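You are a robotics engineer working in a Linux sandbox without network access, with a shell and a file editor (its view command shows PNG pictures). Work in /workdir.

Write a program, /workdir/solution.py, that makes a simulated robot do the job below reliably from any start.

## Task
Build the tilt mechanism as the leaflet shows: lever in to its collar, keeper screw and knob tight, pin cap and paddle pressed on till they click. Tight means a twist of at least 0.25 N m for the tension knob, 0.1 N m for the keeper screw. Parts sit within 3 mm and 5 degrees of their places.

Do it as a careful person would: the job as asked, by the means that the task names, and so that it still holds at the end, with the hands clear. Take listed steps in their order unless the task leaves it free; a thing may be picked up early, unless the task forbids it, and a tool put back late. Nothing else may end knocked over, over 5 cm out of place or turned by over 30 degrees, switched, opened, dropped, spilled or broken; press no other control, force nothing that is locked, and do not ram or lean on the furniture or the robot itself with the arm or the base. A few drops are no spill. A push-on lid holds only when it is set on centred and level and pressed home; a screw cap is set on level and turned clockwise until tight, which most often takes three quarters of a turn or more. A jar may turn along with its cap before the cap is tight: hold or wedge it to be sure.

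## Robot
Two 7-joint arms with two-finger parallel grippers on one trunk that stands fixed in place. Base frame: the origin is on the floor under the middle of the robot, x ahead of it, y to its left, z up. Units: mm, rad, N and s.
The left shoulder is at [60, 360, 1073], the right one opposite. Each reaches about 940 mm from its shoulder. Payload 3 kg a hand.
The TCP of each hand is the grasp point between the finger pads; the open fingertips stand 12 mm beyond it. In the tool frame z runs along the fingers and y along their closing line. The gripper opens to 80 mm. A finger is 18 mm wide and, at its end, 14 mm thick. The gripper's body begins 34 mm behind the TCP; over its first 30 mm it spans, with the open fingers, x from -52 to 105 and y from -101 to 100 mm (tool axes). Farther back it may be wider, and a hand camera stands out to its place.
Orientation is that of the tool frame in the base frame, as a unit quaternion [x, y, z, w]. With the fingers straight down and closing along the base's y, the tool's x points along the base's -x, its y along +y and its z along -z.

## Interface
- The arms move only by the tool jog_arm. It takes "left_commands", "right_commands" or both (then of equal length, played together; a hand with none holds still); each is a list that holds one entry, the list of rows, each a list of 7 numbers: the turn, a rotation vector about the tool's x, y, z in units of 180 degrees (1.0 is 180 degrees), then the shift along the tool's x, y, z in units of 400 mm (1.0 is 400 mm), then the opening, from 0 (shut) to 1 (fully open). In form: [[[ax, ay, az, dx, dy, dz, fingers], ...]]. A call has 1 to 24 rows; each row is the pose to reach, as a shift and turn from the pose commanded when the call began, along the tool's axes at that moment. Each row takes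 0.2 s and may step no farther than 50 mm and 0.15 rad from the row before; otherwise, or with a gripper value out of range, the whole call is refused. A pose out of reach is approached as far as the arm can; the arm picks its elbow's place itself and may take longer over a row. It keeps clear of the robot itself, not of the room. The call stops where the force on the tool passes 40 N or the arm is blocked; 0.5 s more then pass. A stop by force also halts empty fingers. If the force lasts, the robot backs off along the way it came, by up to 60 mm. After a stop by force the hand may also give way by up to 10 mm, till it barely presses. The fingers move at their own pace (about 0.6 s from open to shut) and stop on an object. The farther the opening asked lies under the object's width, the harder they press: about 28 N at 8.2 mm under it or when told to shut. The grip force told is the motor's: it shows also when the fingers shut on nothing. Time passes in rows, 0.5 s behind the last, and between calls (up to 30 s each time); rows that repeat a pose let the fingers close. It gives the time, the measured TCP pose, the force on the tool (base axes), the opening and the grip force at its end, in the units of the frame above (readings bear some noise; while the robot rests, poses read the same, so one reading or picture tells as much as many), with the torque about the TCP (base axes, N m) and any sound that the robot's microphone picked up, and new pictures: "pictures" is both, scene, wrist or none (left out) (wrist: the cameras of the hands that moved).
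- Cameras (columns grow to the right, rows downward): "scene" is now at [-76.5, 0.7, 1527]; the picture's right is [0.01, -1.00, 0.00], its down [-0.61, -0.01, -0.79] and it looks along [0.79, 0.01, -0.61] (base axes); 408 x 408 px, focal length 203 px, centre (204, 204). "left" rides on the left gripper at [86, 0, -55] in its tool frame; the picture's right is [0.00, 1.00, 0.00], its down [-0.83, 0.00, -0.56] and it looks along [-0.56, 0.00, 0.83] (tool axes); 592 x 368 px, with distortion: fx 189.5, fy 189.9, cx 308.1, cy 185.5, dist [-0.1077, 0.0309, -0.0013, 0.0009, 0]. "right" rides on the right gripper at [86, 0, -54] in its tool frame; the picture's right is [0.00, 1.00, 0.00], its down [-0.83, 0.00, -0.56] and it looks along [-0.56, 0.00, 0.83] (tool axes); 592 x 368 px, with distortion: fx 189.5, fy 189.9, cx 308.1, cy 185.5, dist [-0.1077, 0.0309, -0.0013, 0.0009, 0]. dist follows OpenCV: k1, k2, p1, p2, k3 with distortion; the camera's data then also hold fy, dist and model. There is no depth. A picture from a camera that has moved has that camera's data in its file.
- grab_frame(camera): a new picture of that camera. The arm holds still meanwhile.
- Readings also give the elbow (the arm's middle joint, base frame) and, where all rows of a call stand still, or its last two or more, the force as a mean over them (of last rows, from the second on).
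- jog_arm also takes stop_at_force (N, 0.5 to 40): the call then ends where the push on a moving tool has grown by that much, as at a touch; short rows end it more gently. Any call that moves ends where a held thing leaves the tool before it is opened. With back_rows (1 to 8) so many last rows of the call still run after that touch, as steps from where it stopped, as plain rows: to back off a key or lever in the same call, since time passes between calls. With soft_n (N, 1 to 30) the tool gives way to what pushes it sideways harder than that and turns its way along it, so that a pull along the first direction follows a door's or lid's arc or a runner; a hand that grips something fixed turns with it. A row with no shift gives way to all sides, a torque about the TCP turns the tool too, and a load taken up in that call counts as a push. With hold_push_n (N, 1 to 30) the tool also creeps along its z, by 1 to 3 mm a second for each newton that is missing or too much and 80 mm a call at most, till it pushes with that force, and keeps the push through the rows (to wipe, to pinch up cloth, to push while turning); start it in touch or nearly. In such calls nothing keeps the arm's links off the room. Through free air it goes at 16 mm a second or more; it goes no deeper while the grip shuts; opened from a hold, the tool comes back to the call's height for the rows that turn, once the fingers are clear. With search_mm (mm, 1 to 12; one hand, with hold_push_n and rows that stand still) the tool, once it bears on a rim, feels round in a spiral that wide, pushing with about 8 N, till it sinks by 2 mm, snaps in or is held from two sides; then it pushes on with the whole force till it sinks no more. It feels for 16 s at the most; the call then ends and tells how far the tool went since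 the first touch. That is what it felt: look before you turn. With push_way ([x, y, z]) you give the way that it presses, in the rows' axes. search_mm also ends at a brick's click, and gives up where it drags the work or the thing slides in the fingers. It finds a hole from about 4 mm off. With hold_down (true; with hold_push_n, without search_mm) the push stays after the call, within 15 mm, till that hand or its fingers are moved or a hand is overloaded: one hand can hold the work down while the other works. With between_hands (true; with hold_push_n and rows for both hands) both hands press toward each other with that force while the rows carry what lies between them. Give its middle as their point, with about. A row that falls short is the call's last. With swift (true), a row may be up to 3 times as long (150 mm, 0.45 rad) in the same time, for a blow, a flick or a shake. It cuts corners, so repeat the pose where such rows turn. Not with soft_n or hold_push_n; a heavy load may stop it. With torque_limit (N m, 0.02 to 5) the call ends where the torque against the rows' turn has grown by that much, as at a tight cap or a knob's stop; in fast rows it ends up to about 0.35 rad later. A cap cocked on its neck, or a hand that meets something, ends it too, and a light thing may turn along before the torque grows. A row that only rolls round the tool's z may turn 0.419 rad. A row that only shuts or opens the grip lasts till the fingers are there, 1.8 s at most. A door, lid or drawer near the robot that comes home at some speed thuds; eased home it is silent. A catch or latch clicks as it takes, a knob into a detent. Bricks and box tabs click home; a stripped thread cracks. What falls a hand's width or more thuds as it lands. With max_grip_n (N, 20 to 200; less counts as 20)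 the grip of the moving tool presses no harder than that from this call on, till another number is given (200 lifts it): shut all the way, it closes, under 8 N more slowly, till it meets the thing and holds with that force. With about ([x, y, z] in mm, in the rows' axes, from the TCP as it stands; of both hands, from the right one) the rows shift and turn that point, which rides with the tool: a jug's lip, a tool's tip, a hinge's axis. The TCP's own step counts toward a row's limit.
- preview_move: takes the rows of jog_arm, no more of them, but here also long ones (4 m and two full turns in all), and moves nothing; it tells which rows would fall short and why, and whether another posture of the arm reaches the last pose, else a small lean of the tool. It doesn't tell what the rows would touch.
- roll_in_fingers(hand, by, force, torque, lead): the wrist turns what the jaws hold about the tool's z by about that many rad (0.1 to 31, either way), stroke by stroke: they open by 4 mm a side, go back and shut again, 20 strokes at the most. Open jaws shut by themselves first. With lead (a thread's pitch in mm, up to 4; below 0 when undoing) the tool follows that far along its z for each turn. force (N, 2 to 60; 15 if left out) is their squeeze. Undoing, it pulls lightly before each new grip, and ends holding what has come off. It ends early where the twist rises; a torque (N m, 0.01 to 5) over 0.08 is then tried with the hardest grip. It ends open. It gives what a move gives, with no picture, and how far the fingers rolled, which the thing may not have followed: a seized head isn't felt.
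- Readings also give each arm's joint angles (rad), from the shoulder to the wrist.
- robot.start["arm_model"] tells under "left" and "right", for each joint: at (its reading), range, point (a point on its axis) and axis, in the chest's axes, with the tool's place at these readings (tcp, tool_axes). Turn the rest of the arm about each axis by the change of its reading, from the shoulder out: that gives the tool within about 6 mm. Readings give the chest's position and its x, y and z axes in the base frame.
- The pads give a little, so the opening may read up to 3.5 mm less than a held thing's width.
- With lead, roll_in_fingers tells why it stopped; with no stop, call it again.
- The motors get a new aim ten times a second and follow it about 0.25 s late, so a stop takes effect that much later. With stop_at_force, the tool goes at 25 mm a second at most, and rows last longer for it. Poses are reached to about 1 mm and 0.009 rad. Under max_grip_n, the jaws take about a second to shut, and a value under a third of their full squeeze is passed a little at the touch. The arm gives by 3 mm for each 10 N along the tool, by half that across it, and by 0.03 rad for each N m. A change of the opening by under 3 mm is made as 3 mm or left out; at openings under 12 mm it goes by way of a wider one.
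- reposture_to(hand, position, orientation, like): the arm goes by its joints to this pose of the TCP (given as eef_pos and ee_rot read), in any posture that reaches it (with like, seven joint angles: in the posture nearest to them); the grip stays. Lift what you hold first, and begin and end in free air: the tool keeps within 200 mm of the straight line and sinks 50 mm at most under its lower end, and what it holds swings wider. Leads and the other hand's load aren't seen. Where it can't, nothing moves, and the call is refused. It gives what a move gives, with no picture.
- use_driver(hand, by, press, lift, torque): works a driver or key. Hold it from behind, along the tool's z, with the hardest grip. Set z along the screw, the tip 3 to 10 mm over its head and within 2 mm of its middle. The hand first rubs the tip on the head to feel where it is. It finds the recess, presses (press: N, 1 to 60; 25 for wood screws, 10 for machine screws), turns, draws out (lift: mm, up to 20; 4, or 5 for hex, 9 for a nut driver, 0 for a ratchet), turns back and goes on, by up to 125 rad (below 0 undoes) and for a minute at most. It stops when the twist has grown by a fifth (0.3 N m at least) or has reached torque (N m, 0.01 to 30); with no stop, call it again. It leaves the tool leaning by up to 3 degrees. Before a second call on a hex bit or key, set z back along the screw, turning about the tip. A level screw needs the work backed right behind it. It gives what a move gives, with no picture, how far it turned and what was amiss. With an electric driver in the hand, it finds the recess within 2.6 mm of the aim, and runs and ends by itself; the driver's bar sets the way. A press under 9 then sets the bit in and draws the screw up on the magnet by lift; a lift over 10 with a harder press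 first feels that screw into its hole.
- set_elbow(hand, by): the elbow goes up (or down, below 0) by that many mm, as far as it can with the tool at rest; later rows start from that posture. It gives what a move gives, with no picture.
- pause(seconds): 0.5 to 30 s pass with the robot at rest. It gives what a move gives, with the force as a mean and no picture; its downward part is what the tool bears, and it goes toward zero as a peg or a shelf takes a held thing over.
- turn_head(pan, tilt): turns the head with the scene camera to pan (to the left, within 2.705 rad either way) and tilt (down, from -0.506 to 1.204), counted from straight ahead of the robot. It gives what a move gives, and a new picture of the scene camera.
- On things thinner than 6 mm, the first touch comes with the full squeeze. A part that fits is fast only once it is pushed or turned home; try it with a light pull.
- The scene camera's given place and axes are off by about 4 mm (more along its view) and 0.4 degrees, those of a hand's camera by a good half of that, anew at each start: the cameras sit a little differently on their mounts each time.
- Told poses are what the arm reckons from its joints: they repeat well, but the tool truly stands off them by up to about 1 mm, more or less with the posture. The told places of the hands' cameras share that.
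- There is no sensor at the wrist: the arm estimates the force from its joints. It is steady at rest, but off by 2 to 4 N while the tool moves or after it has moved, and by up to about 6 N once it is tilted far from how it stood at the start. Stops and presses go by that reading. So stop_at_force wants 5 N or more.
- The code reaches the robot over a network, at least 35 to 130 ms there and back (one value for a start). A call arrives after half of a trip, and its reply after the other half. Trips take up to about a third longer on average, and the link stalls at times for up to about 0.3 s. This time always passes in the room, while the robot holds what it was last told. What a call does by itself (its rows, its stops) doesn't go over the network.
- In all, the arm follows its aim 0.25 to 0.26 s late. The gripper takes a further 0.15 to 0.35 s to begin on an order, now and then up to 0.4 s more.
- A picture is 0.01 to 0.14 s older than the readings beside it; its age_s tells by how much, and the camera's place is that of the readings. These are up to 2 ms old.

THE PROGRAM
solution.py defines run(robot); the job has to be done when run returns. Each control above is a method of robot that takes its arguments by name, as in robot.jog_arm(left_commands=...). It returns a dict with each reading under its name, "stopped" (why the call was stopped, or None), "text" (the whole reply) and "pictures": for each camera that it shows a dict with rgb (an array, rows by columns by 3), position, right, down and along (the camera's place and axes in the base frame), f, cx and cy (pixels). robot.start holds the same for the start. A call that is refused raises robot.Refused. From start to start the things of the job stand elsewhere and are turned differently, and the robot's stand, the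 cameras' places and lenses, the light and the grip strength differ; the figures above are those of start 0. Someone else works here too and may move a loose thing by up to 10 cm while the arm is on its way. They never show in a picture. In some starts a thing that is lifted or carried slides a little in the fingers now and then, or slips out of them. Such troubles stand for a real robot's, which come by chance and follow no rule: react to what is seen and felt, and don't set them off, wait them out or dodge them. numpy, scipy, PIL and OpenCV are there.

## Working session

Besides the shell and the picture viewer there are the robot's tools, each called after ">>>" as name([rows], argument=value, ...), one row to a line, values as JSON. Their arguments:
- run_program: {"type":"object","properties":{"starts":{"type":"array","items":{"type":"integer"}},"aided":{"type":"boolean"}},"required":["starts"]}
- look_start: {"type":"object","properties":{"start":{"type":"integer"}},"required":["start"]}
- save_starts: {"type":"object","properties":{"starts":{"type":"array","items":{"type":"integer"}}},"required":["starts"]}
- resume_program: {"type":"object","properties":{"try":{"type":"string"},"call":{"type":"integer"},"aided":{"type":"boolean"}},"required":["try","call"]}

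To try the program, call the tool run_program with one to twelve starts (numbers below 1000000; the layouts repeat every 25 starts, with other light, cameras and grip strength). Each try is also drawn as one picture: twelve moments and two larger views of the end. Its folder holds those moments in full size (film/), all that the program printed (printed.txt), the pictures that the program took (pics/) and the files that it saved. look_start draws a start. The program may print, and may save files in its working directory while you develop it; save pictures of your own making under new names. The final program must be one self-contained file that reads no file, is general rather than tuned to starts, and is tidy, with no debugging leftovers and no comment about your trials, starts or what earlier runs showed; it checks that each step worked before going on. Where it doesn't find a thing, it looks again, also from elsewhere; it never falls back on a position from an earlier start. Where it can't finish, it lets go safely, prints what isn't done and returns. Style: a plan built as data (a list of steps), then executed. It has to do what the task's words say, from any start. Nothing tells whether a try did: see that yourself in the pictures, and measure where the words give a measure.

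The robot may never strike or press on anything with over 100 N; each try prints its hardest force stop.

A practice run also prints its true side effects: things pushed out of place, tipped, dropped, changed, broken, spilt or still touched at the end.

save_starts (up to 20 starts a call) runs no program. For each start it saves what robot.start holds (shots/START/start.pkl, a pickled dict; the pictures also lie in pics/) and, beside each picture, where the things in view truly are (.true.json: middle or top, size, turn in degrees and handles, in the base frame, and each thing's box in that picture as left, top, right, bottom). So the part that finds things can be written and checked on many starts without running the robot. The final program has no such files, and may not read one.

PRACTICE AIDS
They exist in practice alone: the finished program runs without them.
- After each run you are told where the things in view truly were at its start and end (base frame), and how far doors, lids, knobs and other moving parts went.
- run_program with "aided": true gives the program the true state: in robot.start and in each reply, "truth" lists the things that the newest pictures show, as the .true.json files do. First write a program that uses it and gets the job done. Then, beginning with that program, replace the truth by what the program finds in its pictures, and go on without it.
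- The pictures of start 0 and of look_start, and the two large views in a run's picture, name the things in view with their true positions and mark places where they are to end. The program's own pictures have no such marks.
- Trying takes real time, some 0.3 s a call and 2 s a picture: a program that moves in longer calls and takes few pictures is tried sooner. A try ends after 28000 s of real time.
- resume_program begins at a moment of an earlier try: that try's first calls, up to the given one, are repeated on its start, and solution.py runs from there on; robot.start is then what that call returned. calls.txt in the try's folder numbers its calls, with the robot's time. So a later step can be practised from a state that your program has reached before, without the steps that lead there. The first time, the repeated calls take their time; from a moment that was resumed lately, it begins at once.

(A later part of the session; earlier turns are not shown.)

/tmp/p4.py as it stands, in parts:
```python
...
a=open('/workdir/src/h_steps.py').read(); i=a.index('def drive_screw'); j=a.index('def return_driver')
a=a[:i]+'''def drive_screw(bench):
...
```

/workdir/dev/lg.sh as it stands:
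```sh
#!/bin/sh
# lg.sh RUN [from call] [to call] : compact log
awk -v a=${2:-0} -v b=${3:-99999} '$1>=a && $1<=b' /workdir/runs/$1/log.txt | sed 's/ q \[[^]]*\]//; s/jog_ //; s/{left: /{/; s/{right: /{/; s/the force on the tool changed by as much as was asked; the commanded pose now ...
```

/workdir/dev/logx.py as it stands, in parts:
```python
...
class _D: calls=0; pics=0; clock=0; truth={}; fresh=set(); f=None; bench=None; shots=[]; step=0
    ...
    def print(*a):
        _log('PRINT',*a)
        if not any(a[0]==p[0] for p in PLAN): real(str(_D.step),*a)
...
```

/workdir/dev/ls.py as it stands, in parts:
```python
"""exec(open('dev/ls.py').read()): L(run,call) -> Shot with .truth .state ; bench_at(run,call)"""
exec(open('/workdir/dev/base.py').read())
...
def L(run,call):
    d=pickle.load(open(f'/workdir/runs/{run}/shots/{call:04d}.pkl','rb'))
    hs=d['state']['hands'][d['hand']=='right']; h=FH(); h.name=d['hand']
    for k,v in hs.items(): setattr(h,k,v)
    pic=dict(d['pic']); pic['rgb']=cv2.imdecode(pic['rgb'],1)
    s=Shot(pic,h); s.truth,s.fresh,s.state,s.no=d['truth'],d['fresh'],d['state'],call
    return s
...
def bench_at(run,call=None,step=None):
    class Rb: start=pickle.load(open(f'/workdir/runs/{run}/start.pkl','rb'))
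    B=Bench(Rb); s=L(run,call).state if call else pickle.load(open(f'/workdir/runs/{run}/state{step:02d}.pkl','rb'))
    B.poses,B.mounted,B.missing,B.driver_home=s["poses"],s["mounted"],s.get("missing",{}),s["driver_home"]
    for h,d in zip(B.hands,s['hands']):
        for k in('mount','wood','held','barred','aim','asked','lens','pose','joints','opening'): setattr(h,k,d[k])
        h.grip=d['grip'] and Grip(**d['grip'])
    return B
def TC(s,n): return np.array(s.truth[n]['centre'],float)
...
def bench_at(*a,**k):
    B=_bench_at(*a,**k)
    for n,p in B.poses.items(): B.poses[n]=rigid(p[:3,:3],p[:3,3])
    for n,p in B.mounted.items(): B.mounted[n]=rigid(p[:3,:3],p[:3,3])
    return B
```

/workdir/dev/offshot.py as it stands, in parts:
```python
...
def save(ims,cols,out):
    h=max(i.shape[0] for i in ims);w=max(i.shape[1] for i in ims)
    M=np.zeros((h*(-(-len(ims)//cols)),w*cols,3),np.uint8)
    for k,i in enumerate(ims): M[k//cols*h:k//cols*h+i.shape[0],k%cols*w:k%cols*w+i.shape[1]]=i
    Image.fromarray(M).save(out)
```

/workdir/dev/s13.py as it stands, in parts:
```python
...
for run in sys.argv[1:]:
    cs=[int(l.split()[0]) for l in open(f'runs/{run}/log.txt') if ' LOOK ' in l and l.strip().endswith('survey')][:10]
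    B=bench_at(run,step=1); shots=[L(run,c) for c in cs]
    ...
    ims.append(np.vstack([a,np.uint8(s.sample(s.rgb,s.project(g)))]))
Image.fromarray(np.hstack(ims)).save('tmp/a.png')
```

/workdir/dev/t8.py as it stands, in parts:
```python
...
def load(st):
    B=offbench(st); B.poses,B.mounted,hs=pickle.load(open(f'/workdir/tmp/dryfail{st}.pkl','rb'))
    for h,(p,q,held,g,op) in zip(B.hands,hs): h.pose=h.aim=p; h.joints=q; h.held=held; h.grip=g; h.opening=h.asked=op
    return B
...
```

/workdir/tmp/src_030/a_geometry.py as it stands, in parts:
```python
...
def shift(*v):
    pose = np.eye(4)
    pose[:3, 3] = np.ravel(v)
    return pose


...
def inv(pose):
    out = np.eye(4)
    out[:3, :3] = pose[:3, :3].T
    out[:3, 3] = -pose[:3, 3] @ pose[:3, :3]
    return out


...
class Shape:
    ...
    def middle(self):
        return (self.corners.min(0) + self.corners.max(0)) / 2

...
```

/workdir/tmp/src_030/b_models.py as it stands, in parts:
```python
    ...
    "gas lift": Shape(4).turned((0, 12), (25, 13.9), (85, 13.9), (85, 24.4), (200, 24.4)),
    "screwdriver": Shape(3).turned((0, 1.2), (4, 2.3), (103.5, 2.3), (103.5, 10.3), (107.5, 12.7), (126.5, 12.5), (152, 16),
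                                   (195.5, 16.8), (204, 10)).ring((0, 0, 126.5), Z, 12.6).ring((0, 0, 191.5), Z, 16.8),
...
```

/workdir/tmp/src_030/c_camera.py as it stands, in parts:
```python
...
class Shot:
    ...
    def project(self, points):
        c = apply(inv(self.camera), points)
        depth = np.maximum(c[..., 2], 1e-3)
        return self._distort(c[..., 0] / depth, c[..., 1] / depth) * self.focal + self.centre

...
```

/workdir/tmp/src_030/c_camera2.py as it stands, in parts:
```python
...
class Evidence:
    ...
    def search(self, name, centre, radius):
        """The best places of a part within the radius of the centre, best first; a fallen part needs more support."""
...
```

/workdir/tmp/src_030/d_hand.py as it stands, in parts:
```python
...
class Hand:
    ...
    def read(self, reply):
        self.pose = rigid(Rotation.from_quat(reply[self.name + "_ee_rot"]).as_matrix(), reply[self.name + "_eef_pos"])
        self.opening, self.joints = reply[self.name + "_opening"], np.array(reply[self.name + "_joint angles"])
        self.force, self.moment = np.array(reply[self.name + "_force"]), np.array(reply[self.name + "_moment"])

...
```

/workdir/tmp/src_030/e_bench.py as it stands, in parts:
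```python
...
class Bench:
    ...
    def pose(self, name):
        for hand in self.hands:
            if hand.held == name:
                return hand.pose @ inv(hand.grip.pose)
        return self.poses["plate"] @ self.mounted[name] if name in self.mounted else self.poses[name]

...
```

```bash
cd /workdir; export OMP_NUM_THREADS=1; cat > dev/d1.py <<'E'
exec(open('dev/ls.py').read())
tiles=[]
for st in (0,7,11,1,2,3,5,6,8,9,10):
    run=f'030_start{st}'; lines=open(f'runs/{run}/log.txt').read().splitlines()
    u=[int(l.split()[0]) for l in lines if ' l use_ ' in l][0]
    c=max(int(l.split()[0]) for l in lines if ' LOOK ' in l and int(l.split()[0])<u)
    s=L(run,c); B=bench_at(run,c); h=B.left
    tip=(h.pose@inv(h.grip.pose))[:3,3]; head=(B.pose('screw')@shift(0,0,15.6))[:3,3]
    T=s.truth; d=T['screwdriver']
    print(st,c,'tip in tool',inv(h.grip.pose)[:3,3],'tip',tip,'head',head,'true screw',T['screw']['centre'],T['screw']['tilt'],'plate err',B.middle('plate')-TC(s,'plate'),'drv',d['centre'],d['tilt'],'tool',h.pose[:3,3])
    uu,vv=s.project(head).round().astype(int); K=7
    im=cv2.resize(np.uint8(np.clip(s.rgb[vv-20:vv+28,uu-24:uu+24]*1.3,0,255)),None,fx=K,fy=K,interpolation=cv2.INTER_CUBIC)
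    P=lambda p:tuple(((s.project(p)-(uu-24,vv-20)+.5)*K).astype(int).tolist())
    cv2.circle(im,P(head),3,(0,255,0),-1); cv2.circle(im,P(tip),3,(255,0,0),-1)
    cv2.putText(im,str(st),(2,18),0,.7,(255,255,0),2); tiles.append(im)
tiles.append(tiles[0]*0)
Image.fromarray(np.vstack([np.hstack(tiles[i:i+4]) for i in range(0,12,4)])).save('tmp/a.png')
E
python3 dev/d1.py
```

```text
0 436 tip in tool [ -1.5   5.2 176.4] tip [608.9  24.  828.3] head [609.1  24.3 818.7] true screw [610.0, 24.0, 810.0] 0 plate err [-0.2  1.8  0.1] drv [604.0, 19.0, 931.0] 88 tool [ 605.    21.  1004.7]
7 472 tip in tool [ -1.    4.5 176.1] tip [606.9  23.5 828.4] head [607.3  23.7 818.7] true screw [608.0, 23.0, 810.0] 0 plate err [0.1 1.  0.1] drv [603.0, 17.0, 931.0] 88 tool [ 603.    19.7 1004.5]
11 468 tip in tool [ -2.3   3.8 175.9] tip [608.   21.6 828.4] head [608.1  21.1 818.7] true screw [608.0, 21.0, 810.0] 0 plate err [-0.1  0.4  0.1] drv [604.0, 16.0, 930.0] 88 tool [ 604.    19.2 1004.3]
1 507 tip in tool [ -2.5   5.  177.3] tip [605.3 143.5 828.8] head [605.5 142.8 818.7] true screw [606.0, 142.0, 810.0] 0 plate err [-1.2  1.8  0.1] drv [602.0, 137.0, 931.0] 88 tool [ 601.3  140.1 1006.1]
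2 406 tip in tool [ -3.    6.  178.1] tip [616.4 121.2 829. ] head [616.9 121.3 818.7] true screw [618.0, 121.0, 810.0] 0 plate err [-0.7  0.8  0.1] drv [613.0, 114.0, 931.0] 88 tool [ 610.9  116.4 1007. ]
3 416 tip in tool [ -3.2   2.2 180.8] tip [611.   27.8 828.3] head [611.3  28.7 818.7] true screw [581.0, 32.0, 774.0] 75 plate err [ 0.2 -0.9  0. ] drv [607.0, 25.0, 930.0] 87 tool [ 607.6   27.8 1009.1]
5 477 tip in tool [ -3.5   9.3 179.3] tip [615.6  16.7 828.8] head [616.1  16.9 818.6] true screw [615.0, 16.0, 810.0] 0 plate err [1.3 1.2 0. ] drv [609.0, 9.0, 931.0] 90 tool [ 607.8   10.8 1008.1]
6 454 tip in tool [ -2.2   2.8 180.5] tip [608.   73.7 828.4] head [608.2  73.4 818.6] true screw [609.0, 74.0, 810.0] 0 plate err [-0.9 -0.5  0. ] drv [605.0, 69.0, 931.0] 87 tool [ 605.1   71.9 1008.9]
8 431 tip in tool [  0.    8.  180.1] tip [607.2 124.1 828.4] head [606.7 124.3 818.7] true screw [608.0, 124.0, 810.0] 0 plate err [-0.4  0.3  0.1] drv [604.0, 116.0, 931.0] 89 tool [ 603.7  117.1 1008.5]
9 458 tip in tool [ -1.7   8.  175.6] tip [607.4  72.3 827.9] head [607.4  71.8 818.7] true screw [608.0, 72.0, 810.0] 0 plate err [-0.7  1.   0. ] drv [604.0, 65.0, 930.0] 89 tool [ 603.3   66.3 1003.5]
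10 731 tip in tool [ -5.5   5.8 179.8] tip [608.4  22.7 828.8] head [607.9  23.6 818.7] true screw [608.0, 24.0, 810.0] 0 plate err [-0.  -0.7  0. ] drv [602.0, 19.0, 931.0] 88 tool [ 601.5   20.6 1008.6]
```

View /workdir/tmp/a.png

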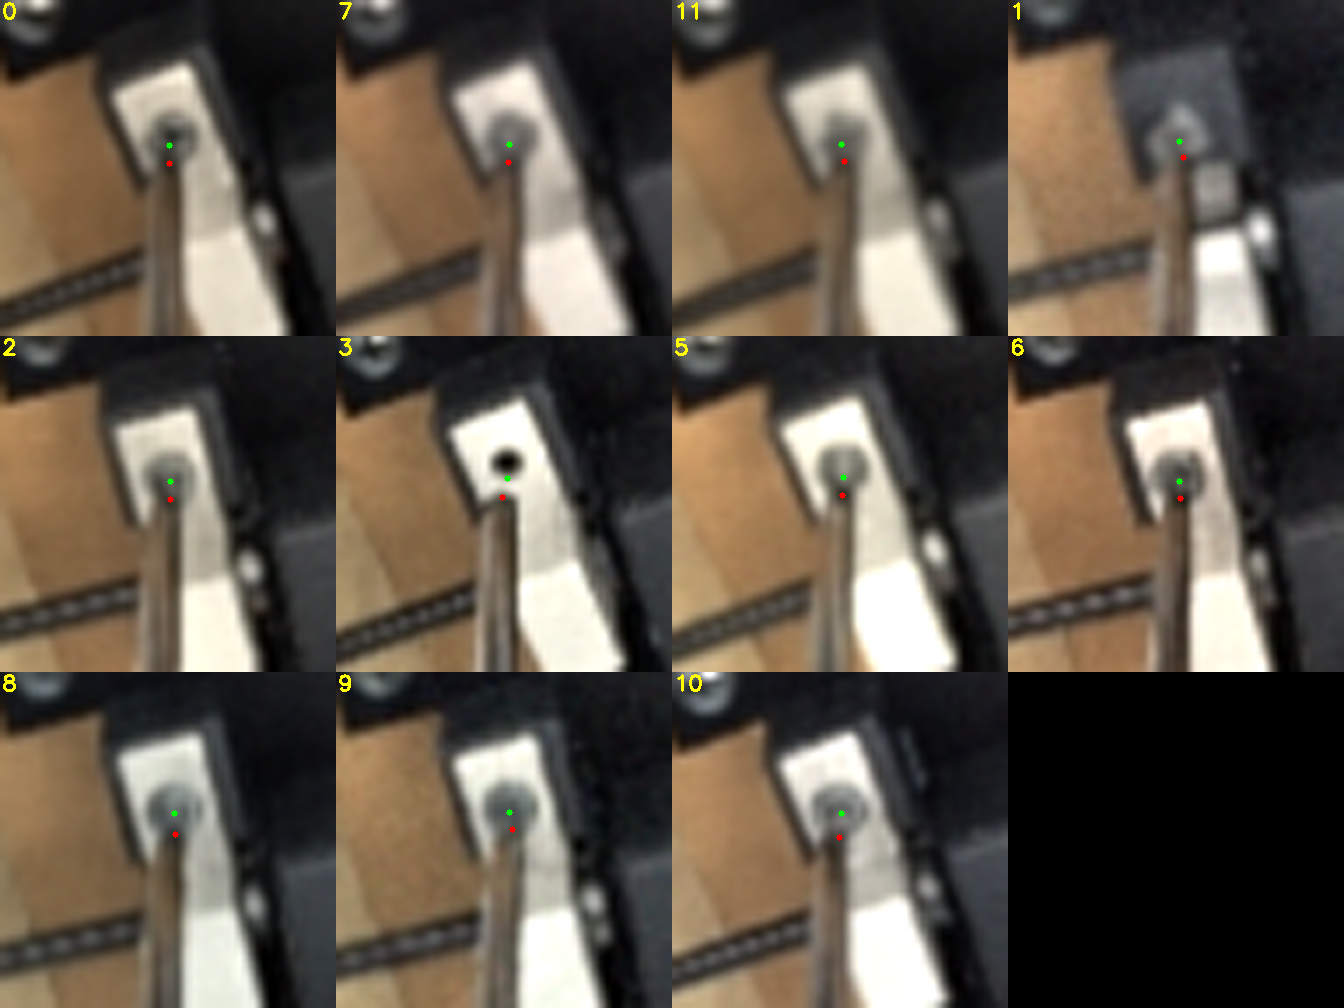

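```bash
cd /workdir; export OMP_NUM_THREADS=1; cat > dev/d2.py <<'E'
exec(open('dev/ls.py').read())
for st in (0,7,11,1,2,5,6,8,9,10):
    run=f'030_start{st}'; lines=open(f'runs/{run}/log.txt').read().splitlines()
    out=[];last=None
    for l in lines:
        if ' LOOK ' in l: c=int(l.split()[0])
        if ' l use_ ' in l:
            if c!=last:
                B=bench_at(run,c); h=B.left; last=c
                out.append('\n    op%.1f tip %s q7 %.1f:'%(h.opening,inv(h.grip.pose)[:3,3],h.joints[6]))
            out.append(re.search(r'turned: ([\d.]+)',l)[1]+' '+(re.search(r'STOP:the (bit has \w+|twist)',l) or ['',''])[1]+',')
    print(st,'grip',pickle.load(open(f'runs/{run}/start.pkl','rb')).get('left_grasp_force'),''.join(out))
E
python3 dev/d2.py; grep -m3 -n "grasp_force" runs/030_start2/calls.txt | cut -c1-200; sed -n '405,410p' runs/030_start2/calls.txt | cut -c1-250; grep -i "use_driver" -A6 runs/025_start19/log.txt | cut -c1-200 | head -40
```

```text
0 grip 0.0 
    op29.0 tip [ -1.5   5.2 176.4] q7 0.0:17.61 ,16.022 ,3.159 twist,
7 grip 0.1 
    op29.1 tip [ -1.    4.5 176.1] q7 0.0:10.873 ,11.676 ,11.275 ,5.114 twist,
11 grip 0.0 
    op28.9 tip [ -2.3   3.8 175.9] q7 0.0:16.371 ,15.9 ,5.725 twist,
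1 grip 0.0 
    op30.6 tip [ -2.5   5.  177.3] q7 -0.0:6.685 ,15.935 ,12.758 bit has found,
2 grip 0.0 
    op30.7 tip [ -3.    6.  178.1] q7 0.0:3.683 bit has found,
    op29.0 tip [-10.   -1.5 177.5] q7 0.0:2.129 bit has left,
    op29.0 tip [-15.2   1.5 177.4] q7 0.0:0.89 bit has left,
    op29.0 tip [-15.8   2.5 177.4] q7 0.0:0.785 bit has left,
    op29.0 tip [-15.8   2.5 177.4] q7 0.0:0.838 bit has left,
5 grip 0.1 
    op29.1 tip [ -3.5   9.3 179.3] q7 0.0:4.032 ,0.0 bit has found,
    op28.8 tip [  5.5   2.2 178.9] q7 0.1:3.159 bit has left,
    op28.8 tip [-14.2   0.2 178.3] q7 0.1:0.611 bit has left,
    op29.1 tip [-18.5   2.8 179. ] q7 0.1:0.611 bit has left,
    op29.1 tip [-20.2   5.  178.9] q7 0.1:5.271 bit has found,
6 grip 0.1 
    op30.7 tip [ -2.2   2.8 180.5] q7 0.1:4.381 bit has found,
    op29.3 tip [  5.2  -1.7 180.1] q7 0.1:0.785 bit has left,
    op29.0 tip [-15.8  -0.2 179.1] q7 0.1:0.611 bit has left,
    op29.0 tip [-15.7   4.5 180. ] q7 0.1:0.611 bit has left,
    op29.0 tip [-12.8   6.2 180. ] q7 0.1:0.628 bit has left,
8 grip 0.1 
    op30.4 tip [  0.    8.  180.1] q7 0.0:2.112 bit has found,
    op29.0 tip [ -1.8  -1.2 179.2] q7 0.0:0.593 bit has left,
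    op29.0 tip [ -3.5  -1.2 179.4] q7 0.0:0.593 bit has left,
    op29.0 tip [ -4.2  -1.  179.5] q7 0.0:0.611 bit has left,
    op29.0 tip [ -4.5  -1.  179.3] q7 0.0:0.593 bit has left,
9 grip 0.0 
    op30.8 tip [ -1.7   8.  175.6] q7 0.1:4.032 ,0.0 bit has found,
    op29.1 tip [ -2.2   3.  175.6] q7 0.1:10.367 ,13.928 ,9.111 twist,
10 grip 0.0 
    op28.9 tip [ -5.5   5.8 179.8] q7 0.0:7.208 bit has found,
    op28.9 tip [ -4.2   2.2 181.6] q7 0.0:11.938 ,14.8 ,5.707 twist,
405 965.4 s jog_arm
406 965.5 s grab_frame
407 966.6 s jog_arm
408 1022.6 s use_driver
409 1024.1 s jog_arm
410 1026.4 s jog_arm
636.1 left use_driver {'hand': 'left', 'by': 60, 'press': 10, 'lift': 4, 'torque': 0.3} | turned: 10.158
692.4 left use_driver {'hand': 'left', 'by': 60, 'press': 10, 'lift': 4, 'torque': 0.3} | turned: 15.935
730.1 left use_driver {'hand': 'left', 'by': 60, 'press': 10, 'lift': 4, 'torque': 0.3} | turned: 11.711 | stopped: the twist has grown
732.4 left jog_arm {'stop_at_force': 10} | left joints allow a turn about the tool's z of: [1.92, -4.363]
738.0 left jog_arm {} | left joints allow a turn about the tool's z of: [4.712, -1.92]
741.4 left jog_arm {} | left joints allow a turn about the tool's z of: [6.283, -0.698]
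743.0 right jog_arm {} | right joints allow a turn about the tool's z of: [3.84, -3.142]
745.2 right jog_arm {'stop_at_force': 12} | right joints allow a turn about the tool's z of: [3.84, -3.142]
747.8 right jog_arm {'stop_at_force': 8} | right joints allow a turn about the tool's z of: [3.84, -3.142]
```

```bash
cd /workdir
a=$(grep "STEP 13" runs/030_start3/log.txt | awk '{print $1}'); b=$(grep "STEP 14" runs/030_start3/log.txt | awk '{print $1}'); W=190 sh dev/lg.sh 030_start3 $a $b | grep -v " LOOK "
```

```text
 351 842.3 FIT fit_plate plate shots [351] sup 0.51 n 525 moved [0.2,0.5,-0.4] turned [0,0,0.1] err[0.2,0.7,-0.4] dyaw -0.3 tilt 0
 351 842.3 FIT check_seat keeper shots [351] sup 0.61 n 186 moved [0.3,-0.8,2.0] turned [2.6,0.5,-1.3] err[-0.6,-0.1,0.9] dyaw -1.6 tilt 4
 351 842.3 SEAT keeper True true-in-plate [-58.5,-45.0,59.0] want [-59.2,-45.5,57.8]
 351 842.3 PRINT set the keeper screw in its hole
 351 842.3 ==== STEP 13 mount screw cpu 56
352 845.4 r {7} p [564.2,-144.2,849.5] z [0,0,-1.0] F [1.6,-1.6,-1.5] op 79.6 view>travel>follow
353 849.0 r {3,saf: np.float64(12.900342074469751)} p [563.9,-145.5,794.4] z [0,0,-1.0] F [1.8,-3.1,0.8] op 79.6 view>travel>follow
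355 852.6 r {13} p [620,-211.9,850.3] z [0,0,-1.0] F [1.5,-2.4,-0.5] op 79.6 view>travel>follow
356 855.4 r {3,saf: np.float64(13.011815100847988)} p [619.2,-211.7,795.2] z [0,0,-1.0] F [2.7,-2.7,-0.4] op 79.6 view>travel>follow
358 859.2 r {14} p [563.3,-278.6,849.4] z [0,0,-1.0] F [1.0,-3.5,-1.2] op 79.6 view>travel>follow
359 862.0 r {3,saf: np.float64(13.682927505543152)} p [563.5,-278.7,794.5] z [0,0,-1.0] F [2.9,-1.7,0.6] op 79.6 view>travel>follow
 360 862.0 EXAM screw sup 0.45 n 0 err[0.1,0.2,0.2] tilt 76
 360 862.0 CONFIRM screw True err[0.1,0.2,0.2] tilt 76 z [0.94,0.25,0.24]
 360 862.0 PICK screw right grip 0 cost 1.5 to [611.4,29.9,795.6]
361 864.5 r {3} p [563.4,-278.8,794.6] z [0,0,-1.0] F [2.9,-1.1,0.4] op 21.2 pick>travel>fingers
362 870.1 r {24} p [563.4,-236.3,849.9] z [0,0,-1.0] F [1.6,-0.8,1.0] op 21.2 pick>travel>follow
363 873.4 r {14} p [563.1,-208.7,850.1] z [0,0,-1.0] F [2.5,-0.3,0.3] op 21.2 pick>travel>follow
364 875.9 r {3,saf: np.float64(12.775021126634835)} p [562.5,-208.9,803.6] z [0,0,-1.0] F [0.6,-1.2,1.9] op 21.2 pick>travel>follow
366 878.6 r {10,saf: 6} p [561.6,-208.6,761.7] z [0,0,-1.0] F [0.9,-1.3,0.3] op 21.2 pick>pick>feel
367 880.0 r {4,saf: 6} p [560.9,-208.0,754.3] z [0,0,-1.0] F [1.3,-0.8,-0.4] op 21.2 pick>pick>feel
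368 881.6 r {3} p [562.3,-208.1,754.5] z [0,0,-1.0] F [1.1,-0.6,-0.2] op 9.4 pick>pick>fingers
369 883.2 r {5} p [561.1,-207.9,779.0] z [0,0,-1.0] F [0.1,-0.9,-0.2] op 9.4 fetch>pick>pick
370 885.9 r {9} p [585.0,-79.3,829.6] z [0.66,0.04,-0.75] F [1.5,-0.2,2.6] op 9.4 approach>travel>follow
371 890.9 r {5,saf: np.float64(13.105825253908785)} p [604.8,29.0,834.1] z [0.97,0.06,-0.24] F [-0.2,2.2,1.8] op 9.4 approach>travel>follow
 372 890.9 FIT check_load screw shots [372] sup 0.59 n 26 moved [-0.3,0,-0.2] turned [0,0.6,0.0] err[-2.3,1.7,-1.1] tilt 1
 372 890.9 FIT fit_plate plate shots [372] sup 0.47 n 347 moved [-1.0,1.3,-0.4] turned [0,0,0.2] err[-0.8,2.1,-0.4] dyaw -0.1 tilt 0
373 891.8 r {1,saf: 6} p [603.8,30,833.9] z [0.97,0.06,-0.23] F [0.3,2.4,1.1] op 9.4 insert>insert>feel
374 893.5 r {7,saf: 6} p [603.8,30.4,828.6] z [0.97,0.06,-0.23] F [0.2,2.3,3.2] op 9.4 STOP:row 6: TOUCH insert>insert>feel
 375 894.3 r {1} p [603.7,30.3,830.5] z [0.97,0.06,-0.23] F [-0.1,1.3,1.1] op 9.4 mount>insert>insert
376 896.2 r {7,saf: 9} p [603.8,30.7,828.7] z [0.97,0.06,-0.23] F [0.4,2.6,3.8] op 9.4 STOP:row 6: TOUCH insert>insert>feel
 377 897.0 r {1} p [603.6,30.6,830.1] z [0.97,0.06,-0.23] F [0.8,2.3,2.0] op 9.4 mount>insert>insert
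378 899.0 r {7,saf: 9} p [604.5,29.7,824.0] z [0.97,0.07,-0.23] F [-0.2,0,6.8] op 9.4 insert>insert>feel
 378 899.0 INSERTED screw True in seat frame [1.1,-0.4,6.9]
 379 901.6 r {3} p [604.3,29.7,824.9] z [0.97,0.07,-0.23] F [1.3,0.8,1.5] op 17.6 mount>let_go>fingers
 380 904.0 r {9,saf: 12} p [560.8,27.4,832.3] z [0.97,0.07,-0.23] F [1.0,1.5,0.8] op 17.6 mount>let_go>feel
381 909.9 r {24} p [604.6,35.3,876.2] z [0.32,0.02,-0.95] F [0.3,-1.3,-1.0] op 17.6 view>travel>follow
382 912.1 r {8} p [619.4,38.2,865.7] z [0,0,-1.0] F [1.3,-1.5,1.5] op 17.6 view>travel>follow
383 913.8 r {3} p [619.7,38.2,865.9] z [0,0,-1.0] F [1.6,-1.6,1.6] op 79.9 view>travel>fingers
 384 913.8 FIT fit_plate plate shots [384] sup 0.47 n 561 moved [0.5,-1.1,-0.4] turned [0,0,-0.2] err[-0.3,1.0,-0.3] dyaw -0.2 tilt 0
 384 913.8 FIT check_seat screw shots [384] sup 0.24 n 43 moved [0.2,-0.7,-0.2] turned [0,0,-0.0] err[30.2,-2.7,36.7] tilt 75
 384 913.8 SEAT screw True true-in-plate [-105.8,-48.1,25.0] want [-75.3,-45.5,54.3]
 384 913.8 PRINT tighten the keeper screw
 384 913.8 ==== STEP 14 drive_screw cpu 59
```

```bash
cd /workdir; ls; wc -l src/*.py
```

```text
__pycache__
dev
pics
runs
shots
solution.py
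src
start0
tmp
  244 src/a_geometry.py
  121 src/b_models.py
  105 src/b_parts.py
  184 src/c_camera.py
  193 src/c_camera2.py
  202 src/d_hand.py
  167 src/e_bench.py
  178 src/f_sight.py
  198 src/g_moves.py
  382 src/h_steps.py
 1974 total
```

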